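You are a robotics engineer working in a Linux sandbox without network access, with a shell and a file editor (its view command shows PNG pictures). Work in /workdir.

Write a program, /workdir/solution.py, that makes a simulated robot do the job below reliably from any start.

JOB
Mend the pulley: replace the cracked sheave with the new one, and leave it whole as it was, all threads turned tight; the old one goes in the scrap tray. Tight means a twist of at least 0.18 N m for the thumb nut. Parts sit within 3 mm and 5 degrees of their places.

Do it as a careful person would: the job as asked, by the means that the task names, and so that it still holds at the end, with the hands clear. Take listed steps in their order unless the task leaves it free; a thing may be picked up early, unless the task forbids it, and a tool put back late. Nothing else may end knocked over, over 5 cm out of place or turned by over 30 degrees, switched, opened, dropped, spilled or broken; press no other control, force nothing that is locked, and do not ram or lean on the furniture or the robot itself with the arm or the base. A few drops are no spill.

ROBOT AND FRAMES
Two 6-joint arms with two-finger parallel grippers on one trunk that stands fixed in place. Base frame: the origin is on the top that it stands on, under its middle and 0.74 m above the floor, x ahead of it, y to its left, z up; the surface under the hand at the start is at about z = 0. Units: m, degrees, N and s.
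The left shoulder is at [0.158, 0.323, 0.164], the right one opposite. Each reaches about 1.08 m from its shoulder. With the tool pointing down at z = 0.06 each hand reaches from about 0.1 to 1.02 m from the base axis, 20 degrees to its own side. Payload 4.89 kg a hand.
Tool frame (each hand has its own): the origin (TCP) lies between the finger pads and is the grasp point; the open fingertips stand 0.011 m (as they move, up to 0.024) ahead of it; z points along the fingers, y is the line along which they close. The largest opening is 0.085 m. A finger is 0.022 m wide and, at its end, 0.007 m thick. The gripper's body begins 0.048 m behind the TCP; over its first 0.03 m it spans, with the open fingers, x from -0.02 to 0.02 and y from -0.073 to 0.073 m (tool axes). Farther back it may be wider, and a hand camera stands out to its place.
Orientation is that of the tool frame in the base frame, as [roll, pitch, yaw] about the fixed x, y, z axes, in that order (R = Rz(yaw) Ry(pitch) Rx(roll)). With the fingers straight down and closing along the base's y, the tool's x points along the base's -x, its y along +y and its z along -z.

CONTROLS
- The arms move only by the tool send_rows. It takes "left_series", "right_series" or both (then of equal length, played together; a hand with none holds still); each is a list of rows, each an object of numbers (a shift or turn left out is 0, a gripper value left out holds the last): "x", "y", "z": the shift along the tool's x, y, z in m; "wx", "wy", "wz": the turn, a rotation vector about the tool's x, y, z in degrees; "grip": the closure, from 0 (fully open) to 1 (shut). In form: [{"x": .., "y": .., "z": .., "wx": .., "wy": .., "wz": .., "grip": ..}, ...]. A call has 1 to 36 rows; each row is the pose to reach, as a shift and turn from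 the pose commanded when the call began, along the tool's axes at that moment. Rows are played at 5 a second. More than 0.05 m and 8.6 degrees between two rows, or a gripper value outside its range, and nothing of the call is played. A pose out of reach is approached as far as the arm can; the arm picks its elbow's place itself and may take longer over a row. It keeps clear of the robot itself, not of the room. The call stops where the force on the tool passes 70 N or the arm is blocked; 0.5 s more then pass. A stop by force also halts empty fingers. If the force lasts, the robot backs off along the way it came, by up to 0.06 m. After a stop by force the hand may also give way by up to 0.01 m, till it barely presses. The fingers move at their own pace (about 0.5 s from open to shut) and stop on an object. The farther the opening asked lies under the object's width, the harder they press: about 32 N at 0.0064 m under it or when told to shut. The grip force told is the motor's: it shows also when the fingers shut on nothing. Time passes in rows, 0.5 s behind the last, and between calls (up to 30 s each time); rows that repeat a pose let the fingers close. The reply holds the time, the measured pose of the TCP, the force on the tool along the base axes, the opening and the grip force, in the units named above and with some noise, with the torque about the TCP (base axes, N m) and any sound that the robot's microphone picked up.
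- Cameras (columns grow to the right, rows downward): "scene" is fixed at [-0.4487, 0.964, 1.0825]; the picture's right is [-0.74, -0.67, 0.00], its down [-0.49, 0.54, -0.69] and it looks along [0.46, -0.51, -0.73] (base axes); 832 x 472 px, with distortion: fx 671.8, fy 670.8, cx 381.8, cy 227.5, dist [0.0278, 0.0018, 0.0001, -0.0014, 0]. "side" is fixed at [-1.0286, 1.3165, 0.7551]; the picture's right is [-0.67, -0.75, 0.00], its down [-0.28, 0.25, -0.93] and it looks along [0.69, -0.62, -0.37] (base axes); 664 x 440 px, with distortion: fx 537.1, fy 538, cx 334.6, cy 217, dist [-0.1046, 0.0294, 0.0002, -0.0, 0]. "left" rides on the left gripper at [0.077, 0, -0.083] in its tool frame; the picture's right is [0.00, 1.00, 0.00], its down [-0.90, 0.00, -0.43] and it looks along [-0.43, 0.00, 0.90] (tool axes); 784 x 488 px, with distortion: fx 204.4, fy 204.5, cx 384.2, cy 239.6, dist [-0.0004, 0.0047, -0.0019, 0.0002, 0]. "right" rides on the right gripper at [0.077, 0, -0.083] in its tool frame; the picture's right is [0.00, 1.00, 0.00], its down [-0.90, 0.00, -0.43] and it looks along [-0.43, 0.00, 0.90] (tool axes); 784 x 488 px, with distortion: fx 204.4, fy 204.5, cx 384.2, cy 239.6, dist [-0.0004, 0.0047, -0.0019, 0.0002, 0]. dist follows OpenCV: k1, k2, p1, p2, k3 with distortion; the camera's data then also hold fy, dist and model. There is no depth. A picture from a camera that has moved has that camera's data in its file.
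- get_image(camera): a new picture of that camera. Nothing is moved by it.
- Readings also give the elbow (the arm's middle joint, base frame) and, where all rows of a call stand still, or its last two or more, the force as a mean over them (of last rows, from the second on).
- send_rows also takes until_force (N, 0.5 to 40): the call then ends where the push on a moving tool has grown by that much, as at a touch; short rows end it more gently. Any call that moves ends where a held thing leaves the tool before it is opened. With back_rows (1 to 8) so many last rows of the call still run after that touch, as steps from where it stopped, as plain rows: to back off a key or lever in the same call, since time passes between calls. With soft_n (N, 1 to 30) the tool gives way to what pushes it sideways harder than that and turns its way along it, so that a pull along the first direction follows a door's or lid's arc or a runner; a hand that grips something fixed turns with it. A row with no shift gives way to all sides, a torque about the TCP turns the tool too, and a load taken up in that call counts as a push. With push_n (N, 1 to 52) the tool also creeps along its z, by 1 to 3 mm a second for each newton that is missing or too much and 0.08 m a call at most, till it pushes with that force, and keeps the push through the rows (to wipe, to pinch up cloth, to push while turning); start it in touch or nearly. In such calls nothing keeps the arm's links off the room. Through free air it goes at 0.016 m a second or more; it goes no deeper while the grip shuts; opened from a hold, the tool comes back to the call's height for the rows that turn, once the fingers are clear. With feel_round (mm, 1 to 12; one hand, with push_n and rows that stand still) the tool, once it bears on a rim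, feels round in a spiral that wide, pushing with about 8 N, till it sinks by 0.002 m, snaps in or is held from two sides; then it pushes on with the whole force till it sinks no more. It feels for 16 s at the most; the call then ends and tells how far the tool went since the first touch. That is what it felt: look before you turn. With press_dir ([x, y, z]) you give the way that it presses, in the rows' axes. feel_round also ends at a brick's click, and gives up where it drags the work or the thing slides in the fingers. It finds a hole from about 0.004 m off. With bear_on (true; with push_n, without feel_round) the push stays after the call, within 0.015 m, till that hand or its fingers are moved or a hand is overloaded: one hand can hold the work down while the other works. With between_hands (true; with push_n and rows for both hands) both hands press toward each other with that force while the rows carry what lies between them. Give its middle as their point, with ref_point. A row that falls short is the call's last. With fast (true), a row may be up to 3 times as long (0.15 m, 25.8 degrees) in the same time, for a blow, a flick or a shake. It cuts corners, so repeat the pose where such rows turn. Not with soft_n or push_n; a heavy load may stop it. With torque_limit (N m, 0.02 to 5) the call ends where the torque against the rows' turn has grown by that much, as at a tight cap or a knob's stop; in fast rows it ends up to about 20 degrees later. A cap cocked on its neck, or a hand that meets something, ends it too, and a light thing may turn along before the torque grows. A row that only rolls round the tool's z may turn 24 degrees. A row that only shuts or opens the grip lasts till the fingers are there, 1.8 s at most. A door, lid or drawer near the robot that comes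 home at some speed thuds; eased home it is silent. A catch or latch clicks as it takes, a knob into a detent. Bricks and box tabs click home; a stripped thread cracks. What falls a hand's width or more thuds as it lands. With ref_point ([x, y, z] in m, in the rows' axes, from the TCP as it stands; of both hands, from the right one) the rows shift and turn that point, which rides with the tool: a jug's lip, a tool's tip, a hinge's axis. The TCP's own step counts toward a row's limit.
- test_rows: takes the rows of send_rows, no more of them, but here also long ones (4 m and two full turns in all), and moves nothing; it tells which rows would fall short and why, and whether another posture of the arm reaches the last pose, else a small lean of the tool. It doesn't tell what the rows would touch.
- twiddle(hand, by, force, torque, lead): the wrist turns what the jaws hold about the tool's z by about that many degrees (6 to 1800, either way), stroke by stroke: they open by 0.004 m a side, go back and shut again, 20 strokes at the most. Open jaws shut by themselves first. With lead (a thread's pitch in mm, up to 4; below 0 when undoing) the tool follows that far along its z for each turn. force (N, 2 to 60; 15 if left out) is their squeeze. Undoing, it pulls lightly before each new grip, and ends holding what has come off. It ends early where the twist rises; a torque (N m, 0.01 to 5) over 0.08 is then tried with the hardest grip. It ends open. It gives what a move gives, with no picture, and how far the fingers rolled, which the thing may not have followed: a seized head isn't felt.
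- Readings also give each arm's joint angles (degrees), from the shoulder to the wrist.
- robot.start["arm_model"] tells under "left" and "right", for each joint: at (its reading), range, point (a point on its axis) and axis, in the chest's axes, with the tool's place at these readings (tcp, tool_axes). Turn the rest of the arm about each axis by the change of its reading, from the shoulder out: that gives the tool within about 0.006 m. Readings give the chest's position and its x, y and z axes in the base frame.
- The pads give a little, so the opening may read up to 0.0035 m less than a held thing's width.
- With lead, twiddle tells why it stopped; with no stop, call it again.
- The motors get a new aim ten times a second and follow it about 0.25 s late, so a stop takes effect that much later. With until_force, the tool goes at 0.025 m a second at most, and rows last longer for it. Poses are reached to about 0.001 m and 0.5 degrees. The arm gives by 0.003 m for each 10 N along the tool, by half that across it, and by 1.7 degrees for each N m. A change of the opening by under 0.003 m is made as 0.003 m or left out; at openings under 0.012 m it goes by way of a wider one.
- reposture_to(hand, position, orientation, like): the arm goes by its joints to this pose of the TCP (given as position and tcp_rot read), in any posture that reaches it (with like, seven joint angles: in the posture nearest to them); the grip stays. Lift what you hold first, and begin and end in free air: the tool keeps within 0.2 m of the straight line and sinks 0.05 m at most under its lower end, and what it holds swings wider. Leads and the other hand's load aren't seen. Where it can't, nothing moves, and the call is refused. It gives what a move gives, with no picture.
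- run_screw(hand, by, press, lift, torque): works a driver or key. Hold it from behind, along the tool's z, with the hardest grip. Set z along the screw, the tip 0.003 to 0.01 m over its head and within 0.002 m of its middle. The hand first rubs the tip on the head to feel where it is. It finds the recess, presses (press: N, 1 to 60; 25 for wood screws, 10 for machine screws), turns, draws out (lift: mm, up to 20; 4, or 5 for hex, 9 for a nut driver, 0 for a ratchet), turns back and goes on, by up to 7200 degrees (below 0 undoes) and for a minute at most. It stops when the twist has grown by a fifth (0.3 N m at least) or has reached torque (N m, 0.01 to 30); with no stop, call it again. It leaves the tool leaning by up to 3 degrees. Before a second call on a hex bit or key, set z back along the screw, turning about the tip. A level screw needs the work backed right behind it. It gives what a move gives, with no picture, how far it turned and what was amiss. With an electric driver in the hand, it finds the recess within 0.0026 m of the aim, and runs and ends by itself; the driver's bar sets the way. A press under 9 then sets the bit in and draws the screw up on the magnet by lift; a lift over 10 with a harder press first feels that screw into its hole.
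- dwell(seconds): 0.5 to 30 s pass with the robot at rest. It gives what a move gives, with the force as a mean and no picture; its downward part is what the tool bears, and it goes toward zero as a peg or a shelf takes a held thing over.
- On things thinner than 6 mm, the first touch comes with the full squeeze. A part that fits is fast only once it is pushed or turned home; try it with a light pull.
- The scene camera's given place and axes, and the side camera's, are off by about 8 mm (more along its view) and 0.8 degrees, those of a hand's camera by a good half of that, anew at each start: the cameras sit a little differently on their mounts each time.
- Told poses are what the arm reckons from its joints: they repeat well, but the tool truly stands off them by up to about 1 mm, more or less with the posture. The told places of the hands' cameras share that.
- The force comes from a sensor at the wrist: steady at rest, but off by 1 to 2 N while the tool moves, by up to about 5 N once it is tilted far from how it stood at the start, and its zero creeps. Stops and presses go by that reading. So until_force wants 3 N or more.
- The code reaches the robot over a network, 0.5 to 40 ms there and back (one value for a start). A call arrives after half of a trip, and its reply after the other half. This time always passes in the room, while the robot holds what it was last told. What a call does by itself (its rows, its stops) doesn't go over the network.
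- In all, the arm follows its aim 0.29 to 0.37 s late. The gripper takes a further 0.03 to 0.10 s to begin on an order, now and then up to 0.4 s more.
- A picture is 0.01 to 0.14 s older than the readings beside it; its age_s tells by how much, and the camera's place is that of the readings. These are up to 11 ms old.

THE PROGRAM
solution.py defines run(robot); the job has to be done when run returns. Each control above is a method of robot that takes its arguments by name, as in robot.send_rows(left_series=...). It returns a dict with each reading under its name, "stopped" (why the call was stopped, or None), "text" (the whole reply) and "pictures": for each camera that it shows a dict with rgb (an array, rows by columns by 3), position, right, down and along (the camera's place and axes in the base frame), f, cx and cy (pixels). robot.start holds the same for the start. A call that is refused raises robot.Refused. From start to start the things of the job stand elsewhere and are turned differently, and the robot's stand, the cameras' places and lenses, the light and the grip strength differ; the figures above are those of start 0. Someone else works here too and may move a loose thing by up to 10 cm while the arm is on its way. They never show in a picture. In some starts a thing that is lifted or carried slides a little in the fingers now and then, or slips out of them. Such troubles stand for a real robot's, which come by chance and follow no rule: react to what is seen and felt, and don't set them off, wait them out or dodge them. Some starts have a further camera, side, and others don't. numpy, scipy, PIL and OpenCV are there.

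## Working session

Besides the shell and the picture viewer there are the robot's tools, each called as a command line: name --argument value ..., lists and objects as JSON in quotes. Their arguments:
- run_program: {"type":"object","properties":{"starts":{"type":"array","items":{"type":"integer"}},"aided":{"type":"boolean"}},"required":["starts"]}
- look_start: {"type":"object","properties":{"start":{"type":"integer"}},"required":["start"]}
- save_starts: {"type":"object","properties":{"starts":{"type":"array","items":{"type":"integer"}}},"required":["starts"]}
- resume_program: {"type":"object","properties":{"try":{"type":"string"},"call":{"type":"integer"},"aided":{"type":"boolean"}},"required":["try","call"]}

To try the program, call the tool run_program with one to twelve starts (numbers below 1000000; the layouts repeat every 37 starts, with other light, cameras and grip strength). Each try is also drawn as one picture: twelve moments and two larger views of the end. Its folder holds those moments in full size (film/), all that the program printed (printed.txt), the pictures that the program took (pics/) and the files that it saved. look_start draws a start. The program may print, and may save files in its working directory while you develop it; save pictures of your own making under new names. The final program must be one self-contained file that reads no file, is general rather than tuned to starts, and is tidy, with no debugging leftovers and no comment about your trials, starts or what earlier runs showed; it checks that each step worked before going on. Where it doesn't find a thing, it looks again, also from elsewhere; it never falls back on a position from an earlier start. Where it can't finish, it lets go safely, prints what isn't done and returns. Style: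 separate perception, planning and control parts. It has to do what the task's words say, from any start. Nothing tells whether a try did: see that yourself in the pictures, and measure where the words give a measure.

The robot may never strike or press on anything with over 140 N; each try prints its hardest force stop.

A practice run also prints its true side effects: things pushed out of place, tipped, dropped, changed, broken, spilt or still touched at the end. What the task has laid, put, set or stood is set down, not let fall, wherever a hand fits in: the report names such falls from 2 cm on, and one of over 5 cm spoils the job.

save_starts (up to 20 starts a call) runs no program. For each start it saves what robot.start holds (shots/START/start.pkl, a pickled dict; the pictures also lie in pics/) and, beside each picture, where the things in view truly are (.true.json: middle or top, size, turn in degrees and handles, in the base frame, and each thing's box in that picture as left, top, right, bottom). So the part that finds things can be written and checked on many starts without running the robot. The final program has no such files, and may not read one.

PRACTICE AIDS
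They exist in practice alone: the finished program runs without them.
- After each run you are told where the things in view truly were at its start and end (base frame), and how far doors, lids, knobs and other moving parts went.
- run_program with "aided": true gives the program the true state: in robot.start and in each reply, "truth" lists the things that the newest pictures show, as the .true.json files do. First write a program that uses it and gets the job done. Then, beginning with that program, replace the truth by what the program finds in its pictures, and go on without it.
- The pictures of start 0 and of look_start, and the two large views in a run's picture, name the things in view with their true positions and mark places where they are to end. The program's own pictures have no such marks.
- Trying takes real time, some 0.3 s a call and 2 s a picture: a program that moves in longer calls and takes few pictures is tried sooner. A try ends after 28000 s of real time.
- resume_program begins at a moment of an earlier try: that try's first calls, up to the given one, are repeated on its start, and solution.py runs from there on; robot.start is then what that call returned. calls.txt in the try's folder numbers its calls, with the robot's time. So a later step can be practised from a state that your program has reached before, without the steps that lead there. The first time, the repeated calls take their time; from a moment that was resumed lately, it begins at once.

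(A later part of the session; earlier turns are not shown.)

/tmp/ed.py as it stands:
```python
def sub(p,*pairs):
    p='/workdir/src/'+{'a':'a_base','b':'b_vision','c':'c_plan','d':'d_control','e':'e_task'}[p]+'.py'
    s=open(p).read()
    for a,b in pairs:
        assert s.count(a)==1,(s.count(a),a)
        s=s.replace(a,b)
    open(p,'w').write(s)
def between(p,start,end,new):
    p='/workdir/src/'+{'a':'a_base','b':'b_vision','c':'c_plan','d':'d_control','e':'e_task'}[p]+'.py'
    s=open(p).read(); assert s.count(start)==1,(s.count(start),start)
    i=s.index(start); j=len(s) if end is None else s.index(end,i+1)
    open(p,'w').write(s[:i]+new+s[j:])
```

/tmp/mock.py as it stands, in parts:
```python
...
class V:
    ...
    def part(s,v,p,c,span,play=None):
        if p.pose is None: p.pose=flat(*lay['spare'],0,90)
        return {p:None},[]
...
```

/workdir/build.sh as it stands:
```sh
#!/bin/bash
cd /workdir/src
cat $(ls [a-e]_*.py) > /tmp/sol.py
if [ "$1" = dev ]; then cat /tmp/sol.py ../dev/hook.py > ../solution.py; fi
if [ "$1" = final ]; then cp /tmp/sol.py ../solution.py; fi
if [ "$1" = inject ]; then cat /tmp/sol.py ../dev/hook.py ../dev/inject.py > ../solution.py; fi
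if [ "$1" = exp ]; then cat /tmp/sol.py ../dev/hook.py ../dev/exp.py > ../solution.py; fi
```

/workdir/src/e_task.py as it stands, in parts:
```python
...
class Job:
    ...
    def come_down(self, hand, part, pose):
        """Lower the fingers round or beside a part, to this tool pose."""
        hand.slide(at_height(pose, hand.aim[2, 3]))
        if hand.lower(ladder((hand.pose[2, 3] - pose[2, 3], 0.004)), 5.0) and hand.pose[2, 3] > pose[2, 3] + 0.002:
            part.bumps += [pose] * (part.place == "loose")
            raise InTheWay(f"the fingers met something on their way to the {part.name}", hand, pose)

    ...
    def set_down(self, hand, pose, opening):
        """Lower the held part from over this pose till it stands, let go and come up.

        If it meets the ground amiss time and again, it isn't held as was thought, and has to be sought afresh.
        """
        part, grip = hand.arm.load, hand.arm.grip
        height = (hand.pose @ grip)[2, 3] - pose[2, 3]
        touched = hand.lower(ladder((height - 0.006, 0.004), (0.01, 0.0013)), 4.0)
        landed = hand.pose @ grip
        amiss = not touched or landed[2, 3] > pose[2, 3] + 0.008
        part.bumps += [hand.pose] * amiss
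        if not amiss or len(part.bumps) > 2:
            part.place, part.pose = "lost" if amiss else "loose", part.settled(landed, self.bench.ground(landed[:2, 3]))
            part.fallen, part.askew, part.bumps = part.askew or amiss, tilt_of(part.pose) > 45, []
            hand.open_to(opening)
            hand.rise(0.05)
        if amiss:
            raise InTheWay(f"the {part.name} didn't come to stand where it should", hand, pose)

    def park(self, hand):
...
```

run_program --starts '[3,9,14,20,26,33]' --aided true

```text
start 3: the program ran to its end; ended at 47 s after 28 calls; force stops 0; side effects: ab sheave0 is still touched; picture: runs/028_start3/film.png
truly, at the start (base frame, m): pulley shell middle [0.323, 0.181, 0.037], turned -130.0 degrees; sheave middle [0.248, 0.43, 0.007], turned -39.0 degrees; middle plate middle [0.309, 0.165, 0.039], turned -130.0 degrees; sheave middle [0.309, 0.165, 0.043], turned -130.0 degrees; outer cheek middle [0.309, 0.165, 0.055], turned -130.0 degrees; thumb nut middle [0.339, 0.2, 0.066], turned -130.0 degrees; thumb nut middle [0.28, 0.13, 0.066], turned -130.0 degrees; cracked sheave middle [0.309, 0.165, 0.019], turned -130.0 degrees; scrap top [0.317, -0.14, 0.004], turned -90.0 degrees; leaflet middle [0.541, 0.036, 0.133], turned -95.0 degrees; scrap tray middle [0.317, -0.14, 0.015], turned -90.0 degrees
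truly, at the end (base frame, m): pulley shell middle [0.323, 0.181, 0.037], turned -130.0 degrees; sheave middle [0.372, 0.096, 0.01], turned -99.0 degrees; middle plate middle [0.309, 0.165, 0.039], turned -130.0 degrees; sheave middle [0.309, 0.165, 0.043], turned -130.0 degrees; outer cheek middle [0.309, 0.165, 0.055], turned -130.0 degrees; thumb nut middle [0.339, 0.2, 0.066], turned -130.0 degrees; thumb nut middle [0.28, 0.13, 0.066], turned -130.0 degrees; cracked sheave middle [0.309, 0.165, 0.019], turned -130.0 degrees; scrap top [0.317, -0.14, 0.004], turned -90.0 degrees; leaflet middle [0.541, 0.036, 0.133], turned -95.0 degrees; scrap tray middle [0.317, -0.14, 0.015], turned -90.0 degrees
run
    try: _run(_Robot(robot))
         ~~~~^^^^^^^^^^^^^^^
  File "solution.py", line 2524, in _exp
    job.survey(); job.take_apart()
    ~~~~~~~~~~^^
  File "solution.py", line 1966, in survey
    self.bring(bench.spare, "loose")
    ~~~~~~~~~~^^^^^^^^^^^^^^^^^^^^^^
  File "solution.py", line 1985, in bring
    if self.retry(self.advance, part, place, tries=6):
       ~~~~~~~~~~^^^^^^^^^^^^^^^^^^^^^^^^^^^^^^^^^^^^
  File "solution.py", line 1739, in retry
    return action(*arguments)
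  File "solution.py", line 2005, in advance
    self.park(hand)
    ~~~~~~~~~^^^^^^
  File "solution.py", line 2107, in park
    self.set_down(hand, pose, wide_for(part))
    ~~~~~~~~~~~~~^^^^^^^^^^^^^^^^^^^^^^^^^^^^
  File "solution.py", line 2093, in set_down
    part.bumps += [hand.pose] * amiss
                  ~~~~~~~~~~~~^~~~~~~
TypeError: can't multiply sequence by non-int of type 'numpy.bool'

start 9: the program ran to its end; ended at 120 s after 59 calls; force stops 0; side effects: ab nut1 is still touched; picture: runs/028_start9/film.png
truly, at the start (base frame, m): pulley shell middle [0.292, 0.18, 0.037], turned -79.0 degrees; sheave middle [0.384, 0.408, 0.007], turned 136.0 degrees; middle plate middle [0.296, 0.159, 0.039], turned -79.0 degrees; sheave middle [0.296, 0.159, 0.043], turned -79.0 degrees; outer cheek middle [0.296, 0.159, 0.055], turned -79.0 degrees; thumb nut middle [0.287, 0.205, 0.066], turned -79.0 degrees; thumb nut middle [0.305, 0.114, 0.066], turned -79.0 degrees; cracked sheave middle [0.296, 0.159, 0.019], turned -79.0 degrees; scrap top [0.317, -0.14, 0.004], turned -90.0 degrees; leaflet middle [0.573, 0.238, 0.133], turned -99.0 degrees; scrap tray middle [0.317, -0.14, 0.015], turned -90.0 degrees
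truly, at the end (base frame, m): pulley shell middle [0.292, 0.18, 0.037], turned -78.0 degrees; sheave middle [0.384, 0.408, 0.007], turned 136.0 degrees; middle plate middle [0.296, 0.159, 0.039], turned -78.0 degrees; sheave middle [0.296, 0.159, 0.043], turned -78.0 degrees; outer cheek middle [0.296, 0.159, 0.055], turned -78.0 degrees; thumb nut middle [0.287, 0.204, 0.066], turned -78.0 degrees; thumb nut middle [0.372, 0.168, 0.01], turned -60.0 degrees; cracked sheave middle [0.296, 0.159, 0.019], turned -78.0 degrees; scrap top [0.317, -0.14, 0.004], turned -90.0 degrees; leaflet middle [0.573, 0.238, 0.133], turned -99.0 degrees; scrap tray middle [0.317, -0.14, 0.015], turned -90.0 degrees
try: _run(_Robot(robot))
         ~~~~^^^^^^^^^^^^^^^
  File "solution.py", line 2524, in _exp
    job.survey(); job.take_apart()
                  ~~~~~~~~~~~~~~^^
  File "solution.py", line 2359, in take_apart
    self.bring(part, "loose")
    ~~~~~~~~~~^^^^^^^^^^^^^^^
  File "solution.py", line 1985, in bring
    if self.retry(self.advance, part, place, tries=6):
       ~~~~~~~~~~^^^^^^^^^^^^^^^^^^^^^^^^^^^^^^^^^^^^
  File "solution.py", line 1739, in retry
    return action(*arguments)
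  File "solution.py", line 2005, in advance
    self.park(hand)
    ~~~~~~~~~^^^^^^
  File "solution.py", line 2107, in park
    self.set_down(hand, pose, wide_for(part))
    ~~~~~~~~~~~~~^^^^^^^^^^^^^^^^^^^^^^^^^^^^
  File "solution.py", line 2093, in set_down
    part.bumps += [hand.pose] * amiss
                  ~~~~~~~~~~~~^~~~~~~
TypeError: can't multiply sequence by non-int of type 'numpy.bool'

start 14: the program ran to its end; ended at 49 s after 29 calls; force stops 0; side effects: ab sheave0 is still touched; picture: runs/028_start14/film.png
truly, at the start (base frame, m): pulley shell middle [0.262, 0.035, 0.037], turned -106.0 degrees; sheave middle [0.252, 0.344, 0.007], turned 164.0 degrees; middle plate middle [0.256, 0.015, 0.039], turned -106.0 degrees; sheave middle [0.256, 0.015, 0.043], turned -106.0 degrees; outer cheek middle [0.256, 0.015, 0.055], turned -106.0 degrees; thumb nut middle [0.269, 0.059, 0.066], turned -106.0 degrees; thumb nut middle [0.243, -0.029, 0.066], turned -106.0 degrees; cracked sheave middle [0.256, 0.015, 0.019], turned -106.0 degrees; scrap top [0.267, -0.19, 0.004], turned -90.0 degrees; leaflet middle [0.501, 0.111, 0.133], turned -84.0 degrees; scrap tray middle [0.267, -0.19, 0.015], turned -90.0 degrees
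truly, at the end (base frame, m): pulley shell middle [0.262, 0.035, 0.037], turned -106.0 degrees; sheave middle [0.335, -0.024, 0.01], turned 104.0 degrees; middle plate middle [0.256, 0.015, 0.039], turned -106.0 degrees; outer cheek middle [0.256, 0.015, 0.055], turned -106.0 degrees; thumb nut middle [0.269, 0.059, 0.066], turned -106.0 degrees; cracked sheave middle [0.256, 0.015, 0.019], turned -106.0 degrees; scrap top [0.267, -0.19, 0.004], turned -90.0 degrees; scrap tray middle [0.267, -0.19, 0.015], turned -90.0 degrees; leaflet middle [0.501, 0.111, 0.133], turned -84.0 degrees
run
    try: _run(_Robot(robot))
         ~~~~^^^^^^^^^^^^^^^
  File "solution.py", line 2524, in _exp
    job.survey(); job.take_apart()
    ~~~~~~~~~~^^
  File "solution.py", line 1966, in survey
    self.bring(bench.spare, "loose")
    ~~~~~~~~~~^^^^^^^^^^^^^^^^^^^^^^
  File "solution.py", line 1985, in bring
    if self.retry(self.advance, part, place, tries=6):
       ~~~~~~~~~~^^^^^^^^^^^^^^^^^^^^^^^^^^^^^^^^^^^^
  File "solution.py", line 1739, in retry
    return action(*arguments)
  File "solution.py", line 2005, in advance
    self.park(hand)
    ~~~~~~~~~^^^^^^
  File "solution.py", line 2107, in park
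    self.set_down(hand, pose, wide_for(part))
    ~~~~~~~~~~~~~^^^^^^^^^^^^^^^^^^^^^^^^^^^^
  File "solution.py", line 2093, in set_down
    part.bumps += [hand.pose] * amiss
                  ~~~~~~~~~~~~^~~~~~~
TypeError: can't multiply sequence by non-int of type 'numpy.bool'

start 20: the program ran to its end; ended at 49 s after 28 calls; force stops 0; side effects: ab sheave0 is still touched; picture: runs/028_start20/film.png
truly, at the start (base frame, m): pulley shell middle [0.314, 0.094, 0.037], turned -132.0 degrees; sheave middle [0.376, 0.48, 0.007], turned 66.0 degrees; middle plate middle [0.3, 0.079, 0.039], turned -132.0 degrees; sheave middle [0.3, 0.079, 0.043], turned -132.0 degrees; outer cheek middle [0.3, 0.079, 0.055], turned -132.0 degrees; thumb nut middle [0.331, 0.113, 0.066], turned -132.0 degrees; thumb nut middle [0.269, 0.045, 0.066], turned -132.0 degrees; cracked sheave middle [0.3, 0.079, 0.019], turned -132.0 degrees; scrap top [0.317, -0.14, 0.004], turned -90.0 degrees; leaflet middle [0.609, 0.274, 0.133], turned -91.0 degrees; scrap tray middle [0.317, -0.14, 0.015], turned -90.0 degrees
truly, at the end (base frame, m): pulley shell middle [0.314, 0.094, 0.037], turned -132.0 degrees; sheave middle [0.361, 0.012, 0.01], turned 66.0 degrees; middle plate middle [0.3, 0.079, 0.039], turned -132.0 degrees; sheave middle [0.3, 0.079, 0.043], turned -132.0 degrees; outer cheek middle [0.3, 0.079, 0.055], turned -132.0 degrees; thumb nut middle [0.331, 0.113, 0.066], turned -132.0 degrees; thumb nut middle [0.269, 0.045, 0.066], turned -132.0 degrees; cracked sheave middle [0.3, 0.079, 0.019], turned -132.0 degrees; scrap top [0.317, -0.14, 0.004], turned -90.0 degrees; scrap tray middle [0.317, -0.14, 0.015], turned -90.0 degrees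; leaflet middle [0.609, 0.274, 0.133], turned -91.0 degrees
run
    try: _run(_Robot(robot))
         ~~~~^^^^^^^^^^^^^^^
  File "solution.py", line 2524, in _exp
    job.survey(); job.take_apart()
    ~~~~~~~~~~^^
  File "solution.py", line 1966, in survey
    self.bring(bench.spare, "loose")
    ~~~~~~~~~~^^^^^^^^^^^^^^^^^^^^^^
  File "solution.py", line 1985, in bring
    if self.retry(self.advance, part, place, tries=6):
       ~~~~~~~~~~^^^^^^^^^^^^^^^^^^^^^^^^^^^^^^^^^^^^
  File "solution.py", line 1739, in retry
    return action(*arguments)
  File "solution.py", line 2005, in advance
    self.park(hand)
    ~~~~~~~~~^^^^^^
  File "solution.py", line 2107, in park
    self.set_down(hand, pose, wide_for(part))
    ~~~~~~~~~~~~~^^^^^^^^^^^^^^^^^^^^^^^^^^^^
  File "solution.py", line 2093, in set_down
    part.bumps += [hand.pose] * amiss
                  ~~~~~~~~~~~~^~~~~~~
TypeError: can't multiply sequence by non-int of type 'numpy.bool'

start 26: the program ran to its end; ended at 49 s after 29 calls; force stops 0; side effects: ab sheave0 is still touched; picture: runs/028_start26/film.png
truly, at the start (base frame, m): pulley shell middle [0.285, 0.187, 0.037], turned -128.0 degrees; sheave middle [0.307, 0.365, 0.007], turned -159.0 degrees; middle plate middle [0.272, 0.17, 0.039], turned -128.0 degrees; sheave middle [0.272, 0.17, 0.043], turned -128.0 degrees; outer cheek middle [0.272, 0.17, 0.055], turned -128.0 degrees; thumb nut middle [0.3, 0.207, 0.066], turned -128.0 degrees; thumb nut middle [0.243, 0.134, 0.066], turned -128.0 degrees; cracked sheave middle [0.272, 0.17, 0.019], turned -128.0 degrees; scrap top [0.267, -0.19, 0.004], turned -90.0 degrees; leaflet middle [0.525, 0.008, 0.133], turned -95.0 degrees; scrap tray middle [0.267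, -0.19, 0.015], turned -90.0 degrees
truly, at the end (base frame, m): pulley shell middle [0.285, 0.187, 0.037], turned -128.0 degrees; sheave middle [0.205, 0.228, 0.01], turned -129.0 degrees; middle plate middle [0.272, 0.17, 0.039], turned -128.0 degrees; sheave middle [0.272, 0.17, 0.043], turned -128.0 degrees; outer cheek middle [0.272, 0.17, 0.055], turned -128.0 degrees; thumb nut middle [0.3, 0.207, 0.066], turned -128.0 degrees; thumb nut middle [0.243, 0.134, 0.066], turned -128.0 degrees; cracked sheave middle [0.272, 0.17, 0.019], turned -128.0 degrees; scrap top [0.267, -0.19, 0.004], turned -90.0 degrees; leaflet middle [0.525, 0.008, 0.133], turned -95.0 degrees; scrap tray middle [0.267, -0.19, 0.015], turned -90.0 degrees
run
    try: _run(_Robot(robot))
         ~~~~^^^^^^^^^^^^^^^
  File "solution.py", line 2524, in _exp
    job.survey(); job.take_apart()
    ~~~~~~~~~~^^
  File "solution.py", line 1966, in survey
    self.bring(bench.spare, "loose")
    ~~~~~~~~~~^^^^^^^^^^^^^^^^^^^^^^
  File "solution.py", line 1985, in bring
    if self.retry(self.advance, part, place, tries=6):
       ~~~~~~~~~~^^^^^^^^^^^^^^^^^^^^^^^^^^^^^^^^^^^^
  File "solution.py", line 1739, in retry
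    return action(*arguments)
  File "solution.py", line 2005, in advance
    self.park(hand)
    ~~~~~~~~~^^^^^^
  File "solution.py", line 2107, in park
    self.set_down(hand, pose, wide_for(part))
    ~~~~~~~~~~~~~^^^^^^^^^^^^^^^^^^^^^^^^^^^^
  File "solution.py", line 2093, in set_down
    part.bumps += [hand.pose] * amiss
                  ~~~~~~~~~~~~^~~~~~~
TypeError: can't multiply sequence by non-int of type 'numpy.bool'

start 33: the program ran to its end; ended at 46 s after 28 calls; force stops 0; side effects: ab sheave0 is still touched; picture: runs/028_start33/film.png
truly, at the start (base frame, m): pulley shell middle [0.324, 0.184, 0.037], turned -86.0 degrees; sheave middle [0.306, 0.429, 0.007], turned -17.0 degrees; middle plate middle [0.326, 0.163, 0.039], turned -86.0 degrees; sheave middle [0.326, 0.163, 0.043], turned -86.0 degrees; outer cheek middle [0.326, 0.163, 0.055], turned -86.0 degrees; thumb nut middle [0.323, 0.209, 0.066], turned -86.0 degrees; thumb nut middle [0.329, 0.117, 0.066], turned -86.0 degrees; cracked sheave middle [0.326, 0.163, 0.019], turned -86.0 degrees; scrap top [0.317, -0.14, 0.004], turned -90.0 degrees; leaflet middle [0.56, 0.155, 0.133], turned -96.0 degrees; scrap tray middle [0.317, -0.14, 0.015], turned -90.0 degrees
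truly, at the end (base frame, m): pulley shell middle [0.324, 0.184, 0.037], turned -86.0 degrees; sheave middle [0.251, 0.085, 0.01], turned -113.0 degrees; middle plate middle [0.326, 0.163, 0.039], turned -86.0 degrees; sheave middle [0.326, 0.163, 0.043], turned -86.0 degrees; outer cheek middle [0.326, 0.163, 0.055], turned -86.0 degrees; thumb nut middle [0.323, 0.209, 0.066], turned -86.0 degrees; thumb nut middle [0.329, 0.117, 0.066], turned -86.0 degrees; cracked sheave middle [0.326, 0.163, 0.019], turned -86.0 degrees; scrap tray middle [0.317, -0.14, 0.015], turned -90.0 degrees; leaflet middle [0.56, 0.155, 0.133], turned -96.0 degrees
run
    try: _run(_Robot(robot))
         ~~~~^^^^^^^^^^^^^^^
  File "solution.py", line 2524, in _exp
    job.survey(); job.take_apart()
    ~~~~~~~~~~^^
  File "solution.py", line 1966, in survey
    self.bring(bench.spare, "loose")
    ~~~~~~~~~~^^^^^^^^^^^^^^^^^^^^^^
  File "solution.py", line 1985, in bring
    if self.retry(self.advance, part, place, tries=6):
       ~~~~~~~~~~^^^^^^^^^^^^^^^^^^^^^^^^^^^^^^^^^^^^
  File "solution.py", line 1739, in retry
    return action(*arguments)
  File "solution.py", line 2005, in advance
    self.park(hand)
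    ~~~~~~~~~^^^^^^
  File "solution.py", line 2107, in park
    self.set_down(hand, pose, wide_for(part))
    ~~~~~~~~~~~~~^^^^^^^^^^^^^^^^^^^^^^^^^^^^
  File "solution.py", line 2093, in set_down
    part.bumps += [hand.pose] * amiss
                  ~~~~~~~~~~~~^~~~~~~
TypeError: can't multiply sequence by non-int of type 'numpy.bool'
```

```bash
cd /tmp; cat > e26.py <<'E'
from ed import *
sub('e',
('''        part.bumps += [hand.pose] * amiss
''','''        if amiss:
            part.bumps.append(hand.pose)
'''),
('''            part.bumps += [pose] * (part.place == "loose")
''','''            if part.place == "loose":
                part.bumps.append(pose)
'''))
E
python e26.py; cd /workdir; grep -nE "\] \* (\(|[a-z])" src/*.py | grep -vE "np\.|\] \* [a-z_]+\[|gain" | cut -c1-170; ./build.sh exp; cat /tmp/allmock.sh; tail -25 /tmp/mock.py
```

```text
src/b_vision.py:239:    normals = along[:, ::-1] * (1, -1)
src/b_vision.py:542:        steep = [(90, MAT_TOP, ON_RIM)] + [(62, MAT_TOP, ANYHOW)] * (not nut)
src/b_vision.py:543:        steep += [(ON_SPACERS, MAT_TOP, ANYHOW)] * (part.shape == "middle plate")
src/b_vision.py:544:        steep += [(90, MAT_TOP + PLATE_TOP, ANYHOW)] * (part.shape == "cracked sheave")
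src/c_plan.py:140:        posture = self.solve(start + shares[:, None] * (end - start))
src/c_plan.py:147:        return start + shares[:, None] * (end - start)
cd /tmp; (timeout 560 python3 mock.py $(seq 0 2 36) > m0.txt 2>&1 &  timeout 560 python3 mock.py $(seq 1 2 35) > m1.txt 2>&1; wait); sort -n m0.txt m1.txt | cut -c1-230 | sed 's/calls //; s/rows //; s/pics //'
    P.in_hand=lambda s,v,p,g: Body(p.shape,g,FIXED)
    job=Job(R)
    for name in('park','slide_pulley'):
        def wrapf(f,name=name):
            def g(*a):
                if name=='park':
                    p=a[0].arm.load; tilt=np.degrees(np.arccos(-a[0].arm.grip[2,2]-1e-12)); r=f(*a); log.append(f"{a[0].name[0]}:{p.name[:3]}{'(%.0f)'%tilt if tilt>1 else ''} {apart(p.pose,job.bench.pulley)*100:.0f}")
                else:
                    b=job.bench.pulley; r=f(*a); log.append('SLIDE %s %.0f %s'%(np.round(a[0][:2,3]-b[:2,3],3),yaw_of(inverse(b)@a[0]),r))
                return r
            return g
        setattr(job,name,wrapf(getattr(job,name)))
    t=time.process_time(); out=io.StringIO()
    try:
        with contextlib.redirect_stdout(out):
            for n,st in job.steps(): st()
            job.leave()
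        res='ok'
    except Trouble as e:
        res='FAIL '+n+': '+str(e)
        if verbose: traceback.print_exc()
    print(i,res,'calls',R.calls,'rows',R.rows,'pics',R.pics,'cpu %.0f'%(time.process_time()-t),'|',', '.join(log),[l for l in out.getvalue().split('\n') if 'Mis' in l][:2] or '',flush=True)
    return job
if __name__=='__main__':
    for i in (map(int,sys.argv[1:]) if len(sys.argv)>1 else range(37)): run_mock(i,verbose=len(sys.argv)==2)
```

```bash
cd /tmp; python3 mock.py 3 9 | cut -c1-200
```

```text
3 ok calls 344 rows 2148 pics 34 cpu 6 | r:new(35) 9, r:fir 8, r:sec 10, r:out 15, r:upp 14, r:mid 20 
9 ok calls 331 rows 2062 pics 33 cpu 6 | r:fir 8, r:sec 8, r:out 14, r:upp 10, r:mid 19 
```

run_program --starts '[3,9,14,20,26,33]' --aided true

```text
start 3: the program ran to its end; ended at 401 s after 199 calls; force stops 0; side effects: ab middle is still touched; picture: runs/029_start3/film.png
truly, at the start (base frame, m): pulley shell middle [0.323, 0.181, 0.037], turned -130.0 degrees; sheave middle [0.248, 0.43, 0.007], turned -39.0 degrees; middle plate middle [0.309, 0.165, 0.039], turned -130.0 degrees; sheave middle [0.309, 0.165, 0.043], turned -130.0 degrees; outer cheek middle [0.309, 0.165, 0.055], turned -130.0 degrees; thumb nut middle [0.339, 0.2, 0.066], turned -130.0 degrees; thumb nut middle [0.28, 0.13, 0.066], turned -130.0 degrees; cracked sheave middle [0.309, 0.165, 0.019], turned -130.0 degrees; scrap top [0.317, -0.14, 0.004], turned -90.0 degrees; leaflet middle [0.541, 0.036, 0.133], turned -95.0 degrees; scrap tray middle [0.317, -0.14, 0.015], turned -90.0 degrees
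truly, at the end (base frame, m): pulley shell middle [0.323, 0.181, 0.037], turned -130.0 degrees; sheave middle [0.373, 0.097, 0.01], turned -99.0 degrees; middle plate middle [0.324, 0.38, 0.057], turned 0.0 degrees; sheave middle [0.3, 0.288, 0.01], turned -130.0 degrees; outer cheek middle [0.157, 0.169, 0.005], turned -90.0 degrees; thumb nut middle [0.409, 0.168, 0.01], turned -170.0 degrees; thumb nut middle [0.252, 0.216, 0.01], turned -146.0 degrees; cracked sheave middle [0.31, 0.165, 0.019], turned -130.0 degrees; scrap top [0.317, -0.14, 0.004], turned -90.0 degrees; scrap tray middle [0.317, -0.14, 0.015], turned -90.0 degrees; leaflet middle [0.541, 0.036, 0.133], turned -95.0 degrees
167 middle pl take(21/21) ok tilt 21
 line 2469, in run
    try: _run(_Robot(robot))
         ~~~~^^^^^^^^^^^^^^^
  File "solution.py", line 2527, in _exp
    if all(trial(b.layers[1]) for _ in range(_MIDDLE)):
       ~~~^^^^^^^^^^^^^^^^^^^^^^^^^^^^^^^^^^^^^^^^^^^^
  File "solution.py", line 2527, in <genexpr>
    if all(trial(b.layers[1]) for _ in range(_MIDDLE)):
           ~~~~~^^^^^^^^^^^^^
  File "solution.py", line 2517, in trial
    job.retry(_throw, job, part, tries=1)
    ~~~~~~~~~^^^^^^^^^^^^^^^^^^^^^^^^^^^^
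  File "solution.py", line 1739, in retry
    return action(*arguments)
  File "solution.py", line 2493, in _throw
    tool = pose @ inverse(hand.arm.grip); st = hand.arm.stances(tool)
                  ~~~~~~~^^^^^^^^^^^^^^^
  File "solution.py", line 51, in inverse
    return frame(-pose[:3, :3].T @ pose[:3, 3], pose[:3, :3].T)
                  ~~~~^^^^^^^^
TypeError: 'NoneType' object is not subscriptable

start 9: the program ran to its end; ended at 412 s after 181 calls; force stops 0; side effects: none; picture: runs/029_start9/film.png
truly, at the start (base frame, m): pulley shell middle [0.292, 0.18, 0.037], turned -79.0 degrees; sheave middle [0.384, 0.408, 0.007], turned 136.0 degrees; middle plate middle [0.296, 0.159, 0.039], turned -79.0 degrees; sheave middle [0.296, 0.159, 0.043], turned -79.0 degrees; outer cheek middle [0.296, 0.159, 0.055], turned -79.0 degrees; thumb nut middle [0.287, 0.205, 0.066], turned -79.0 degrees; thumb nut middle [0.305, 0.114, 0.066], turned -79.0 degrees; cracked sheave middle [0.296, 0.159, 0.019], turned -79.0 degrees; scrap top [0.317, -0.14, 0.004], turned -90.0 degrees; leaflet middle [0.573, 0.238, 0.133], turned -99.0 degrees; scrap tray middle [0.317, -0.14, 0.015], turned -90.0 degrees
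truly, at the end (base frame, m): pulley shell middle [0.291, 0.179, 0.037], turned -77.0 degrees; sheave middle [0.384, 0.408, 0.007], turned 136.0 degrees; middle plate middle [0.46, 0.071, 0.012], turned 88.0 degrees; sheave middle [0.24, 0.037, 0.01], turned -77.0 degrees; outer cheek middle [0.372, 0.264, 0.008], turned -77.0 degrees; thumb nut middle [0.229, 0.108, 0.01], turned -56.0 degrees; thumb nut middle [0.372, 0.156, 0.01], turned -62.0 degrees; cracked sheave middle [0.295, 0.158, 0.019], turned -77.0 degrees; scrap top [0.317, -0.14, 0.004], turned -90.0 degrees; scrap tray middle [0.317, -0.14, 0.015], turned -90.0 degrees
149 middle pl ok tilt 2
161 middle pl shove(174/176) topple(175/178) shove(179/180) FAIL the middle plate is out of reach tilt 180

start 14: the program ran to its end; ended at 666 s after 296 calls; force stops 0; side effects: none; picture: runs/029_start14/film.png
truly, at the start (base frame, m): pulley shell middle [0.262, 0.035, 0.037], turned -106.0 degrees; sheave middle [0.252, 0.344, 0.007], turned 164.0 degrees; middle plate middle [0.256, 0.015, 0.039], turned -106.0 degrees; sheave middle [0.256, 0.015, 0.043], turned -106.0 degrees; outer cheek middle [0.256, 0.015, 0.055], turned -106.0 degrees; thumb nut middle [0.269, 0.059, 0.066], turned -106.0 degrees; thumb nut middle [0.243, -0.029, 0.066], turned -106.0 degrees; cracked sheave middle [0.256, 0.015, 0.019], turned -106.0 degrees; scrap top [0.267, -0.19, 0.004], turned -90.0 degrees; leaflet middle [0.501, 0.111, 0.133], turned -84.0 degrees; scrap tray middle [0.267, -0.19, 0.015], turned -90.0 degrees
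truly, at the end (base frame, m): pulley shell middle [0.264, 0.032, 0.037], turned -105.0 degrees; sheave middle [0.336, -0.024, 0.01], turned 104.0 degrees; middle plate middle [0.07, -0.053, 0.012], turned -139.0 degrees; sheave middle [0.312, 0.169, 0.01], turned -106.0 degrees; outer cheek middle [0.229, 0.192, 0.008], turned -106.0 degrees; thumb nut middle [0.192, 0.084, 0.01], turned -87.0 degrees; thumb nut middle [0.169, 0.02, 0.01], turned -96.0 degrees; cracked sheave middle [0.26, 0.012, 0.019], turned -97.0 degrees; scrap top [0.267, -0.19, 0.004], turned -90.0 degrees; scrap tray middle [0.267, -0.19, 0.015], turned -90.0 degrees; leaflet middle [0.501, 0.111, 0.133], turned -84.0 degrees
Mishap: the middle plate isn't where it was seen.
Mishap: the middle plate isn't where it was seen.
Mishap: the right hand was stopped on its way.
Mishap: the right hand finds no free way.
Mishap: the right hand finds no free way.
Mishap: the right hand finds no free way.
166 middle pl shove(113/114) topple(173/173) shove(169/169) topple(176/178) topple(177/178) topple(173/178) topple(176/178) topple(173/178) topple(178/178) topple(177/178) topple(177/178) topple(177/178) shove(135/137) FAIL the right hand finds no free way tilt 180

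start 20: the program ran to its end; ended at 640 s after 285 calls; force stops 0; side effects: none; picture: runs/029_start20/film.png
truly, at the start (base frame, m): pulley shell middle [0.314, 0.094, 0.037], turned -132.0 degrees; sheave middle [0.376, 0.48, 0.007], turned 66.0 degrees; middle plate middle [0.3, 0.079, 0.039], turned -132.0 degrees; sheave middle [0.3, 0.079, 0.043], turned -132.0 degrees; outer cheek middle [0.3, 0.079, 0.055], turned -132.0 degrees; thumb nut middle [0.331, 0.113, 0.066], turned -132.0 degrees; thumb nut middle [0.269, 0.045, 0.066], turned -132.0 degrees; cracked sheave middle [0.3, 0.079, 0.019], turned -132.0 degrees; scrap top [0.317, -0.14, 0.004], turned -90.0 degrees; leaflet middle [0.609, 0.274, 0.133], turned -91.0 degrees; scrap tray middle [0.317, -0.14, 0.015], turned -90.0 degrees
truly, at the end (base frame, m): pulley shell middle [0.311, 0.096, 0.037], turned -128.0 degrees; sheave middle [0.359, 0.012, 0.01], turned 66.0 degrees; middle plate middle [0.018, -0.108, 0.017], turned -101.0 degrees; sheave middle [0.168, 0.084, 0.007], turned -129.0 degrees; outer cheek middle [0.3, 0.227, 0.008], turned -128.0 degrees; thumb nut middle [0.397, 0.084, 0.01], turned -112.0 degrees; thumb nut middle [0.241, 0.131, 0.01], turned -158.0 degrees; cracked sheave middle [0.298, 0.08, 0.019], turned -128.0 degrees; scrap top [0.317, -0.14, 0.004], turned -90.0 degrees; scrap tray middle [0.317, -0.14, 0.015], turned -90.0 degrees
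167 middle pl take(5/6) ok tilt 6
Mishap: the middle plate isn't where it was seen.
Mishap: the right hand was stopped on its way.
Mishap: the right hand was stopped on its way.
Mishap: the right hand finds no free way.
Mishap: the right hand finds no free way.
Mishap: the right hand finds no free way.
191 middle pl topple(171/171) shove(136/137) shove(135/137) topple(136/137) shove(135/137) topple(135/137) topple(135/137) topple(135/137) topple(136/137) FAIL the right hand finds no free way tilt 137

start 26: the program ran to its end; ended at 1077 s after 451 calls; force stops 0; side effects: none; picture: runs/029_start26/film.png
truly, at the start (base frame, m): pulley shell middle [0.285, 0.187, 0.037], turned -128.0 degrees; sheave middle [0.307, 0.365, 0.007], turned -159.0 degrees; middle plate middle [0.272, 0.17, 0.039], turned -128.0 degrees; sheave middle [0.272, 0.17, 0.043], turned -128.0 degrees; outer cheek middle [0.272, 0.17, 0.055], turned -128.0 degrees; thumb nut middle [0.3, 0.207, 0.066], turned -128.0 degrees; thumb nut middle [0.243, 0.134, 0.066], turned -128.0 degrees; cracked sheave middle [0.272, 0.17, 0.019], turned -128.0 degrees; scrap top [0.267, -0.19, 0.004], turned -90.0 degrees; leaflet middle [0.525, 0.008, 0.133], turned -95.0 degrees; scrap tray middle [0.267, -0.19, 0.015], turned -90.0 degrees
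truly, at the end (base frame, m): 
Mishap: a move of the right hand was refused: row 1 steps farther than a row can; nothing moved.
168 middle pl take(0/3) ok tilt 3
Mishap: the middle plate isn't where it was seen.
Mishap: the middle plate isn't where it was seen.
Mishap: the middle plate isn't where it was seen.
Mishap: the middle plate isn't where it was seen.
Mishap: the middle plate isn't where it was seen.
Mishap: the right hand was stopped on its way.
192 middle pl shove(179/180) shove(178/178) topple(179/-1) topple(179/180) topple(179/-1) topple(179/-1) topple(179/-1) topple(179/180) topple(178/180) topple(179/-1) topple(178/-1) topple(179/180) topple(178/180) topple(179/180) topple(179/180) topple(178/-1) topple(179/180) topple(179/-1) topple(179/180) topple(179/-1) topple(179/180) topple(179/180) topple(179/180) topple(179/-1) topple(179/180) topple(179/180) topple(179/-1) topple(179/180) topple(179/180) topple(179/180) FAIL the right hand was stopped on its way tilt 180

start 33: the program ran to its end; ended at 350 s after 180 calls; force stops 0; side effects: ab middle is still touched; picture: runs/029_start33/film.png
truly, at the start (base frame, m): pulley shell middle [0.324, 0.184, 0.037], turned -86.0 degrees; sheave middle [0.306, 0.429, 0.007], turned -17.0 degrees; middle plate middle [0.326, 0.163, 0.039], turned -86.0 degrees; sheave middle [0.326, 0.163, 0.043], turned -86.0 degrees; outer cheek middle [0.326, 0.163, 0.055], turned -86.0 degrees; thumb nut middle [0.323, 0.209, 0.066], turned -86.0 degrees; thumb nut middle [0.329, 0.117, 0.066], turned -86.0 degrees; cracked sheave middle [0.326, 0.163, 0.019], turned -86.0 degrees; scrap top [0.317, -0.14, 0.004], turned -90.0 degrees; leaflet middle [0.56, 0.155, 0.133], turned -96.0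 degrees; scrap tray middle [0.317, -0.14, 0.015], turned -90.0 degrees
truly, at the end (base frame, m): pulley shell middle [0.324, 0.184, 0.037], turned -85.0 degrees; sheave middle [0.251, 0.085, 0.01], turned -108.0 degrees; middle plate middle [0.322, 0.358, 0.059], turned 0.0 degrees; sheave middle [0.324, 0.001, 0.01], turned -85.0 degrees; outer cheek middle [0.156, 0.168, 0.005], turned -85.0 degrees; thumb nut middle [0.408, 0.167, 0.01], turned -67.0 degrees; thumb nut middle [0.252, 0.168, 0.01], turned -65.0 degrees; cracked sheave middle [0.326, 0.164, 0.019], turned -85.0 degrees; scrap top [0.317, -0.14, 0.004], turned -90.0 degrees; leaflet middle [0.56, 0.155, 0.133], turned -96.0 degrees; scrap tray middle [0.317, -0.14, 0.015], turned -90.0 degrees
 line 2469, in run
    try: _run(_Robot(robot))
         ~~~~^^^^^^^^^^^^^^^
  File "solution.py", line 2527, in _exp
    if all(trial(b.layers[1]) for _ in range(_MIDDLE)):
       ~~~^^^^^^^^^^^^^^^^^^^^^^^^^^^^^^^^^^^^^^^^^^^^
  File "solution.py", line 2527, in <genexpr>
    if all(trial(b.layers[1]) for _ in range(_MIDDLE)):
           ~~~~~^^^^^^^^^^^^^
  File "solution.py", line 2517, in trial
    job.retry(_throw, job, part, tries=1)
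    ~~~~~~~~~^^^^^^^^^^^^^^^^^^^^^^^^^^^^
  File "solution.py", line 1739, in retry
    return action(*arguments)
  File "solution.py", line 2493, in _throw
    tool = pose @ inverse(hand.arm.grip); st = hand.arm.stances(tool)
                  ~~~~~~~^^^^^^^^^^^^^^^
  File "solution.py", line 51, in inverse
    return frame(-pose[:3, :3].T @ pose[:3, 3], pose[:3, :3].T)
                  ~~~~^^^^^^^^
TypeError: 'NoneType' object is not subscriptable
```

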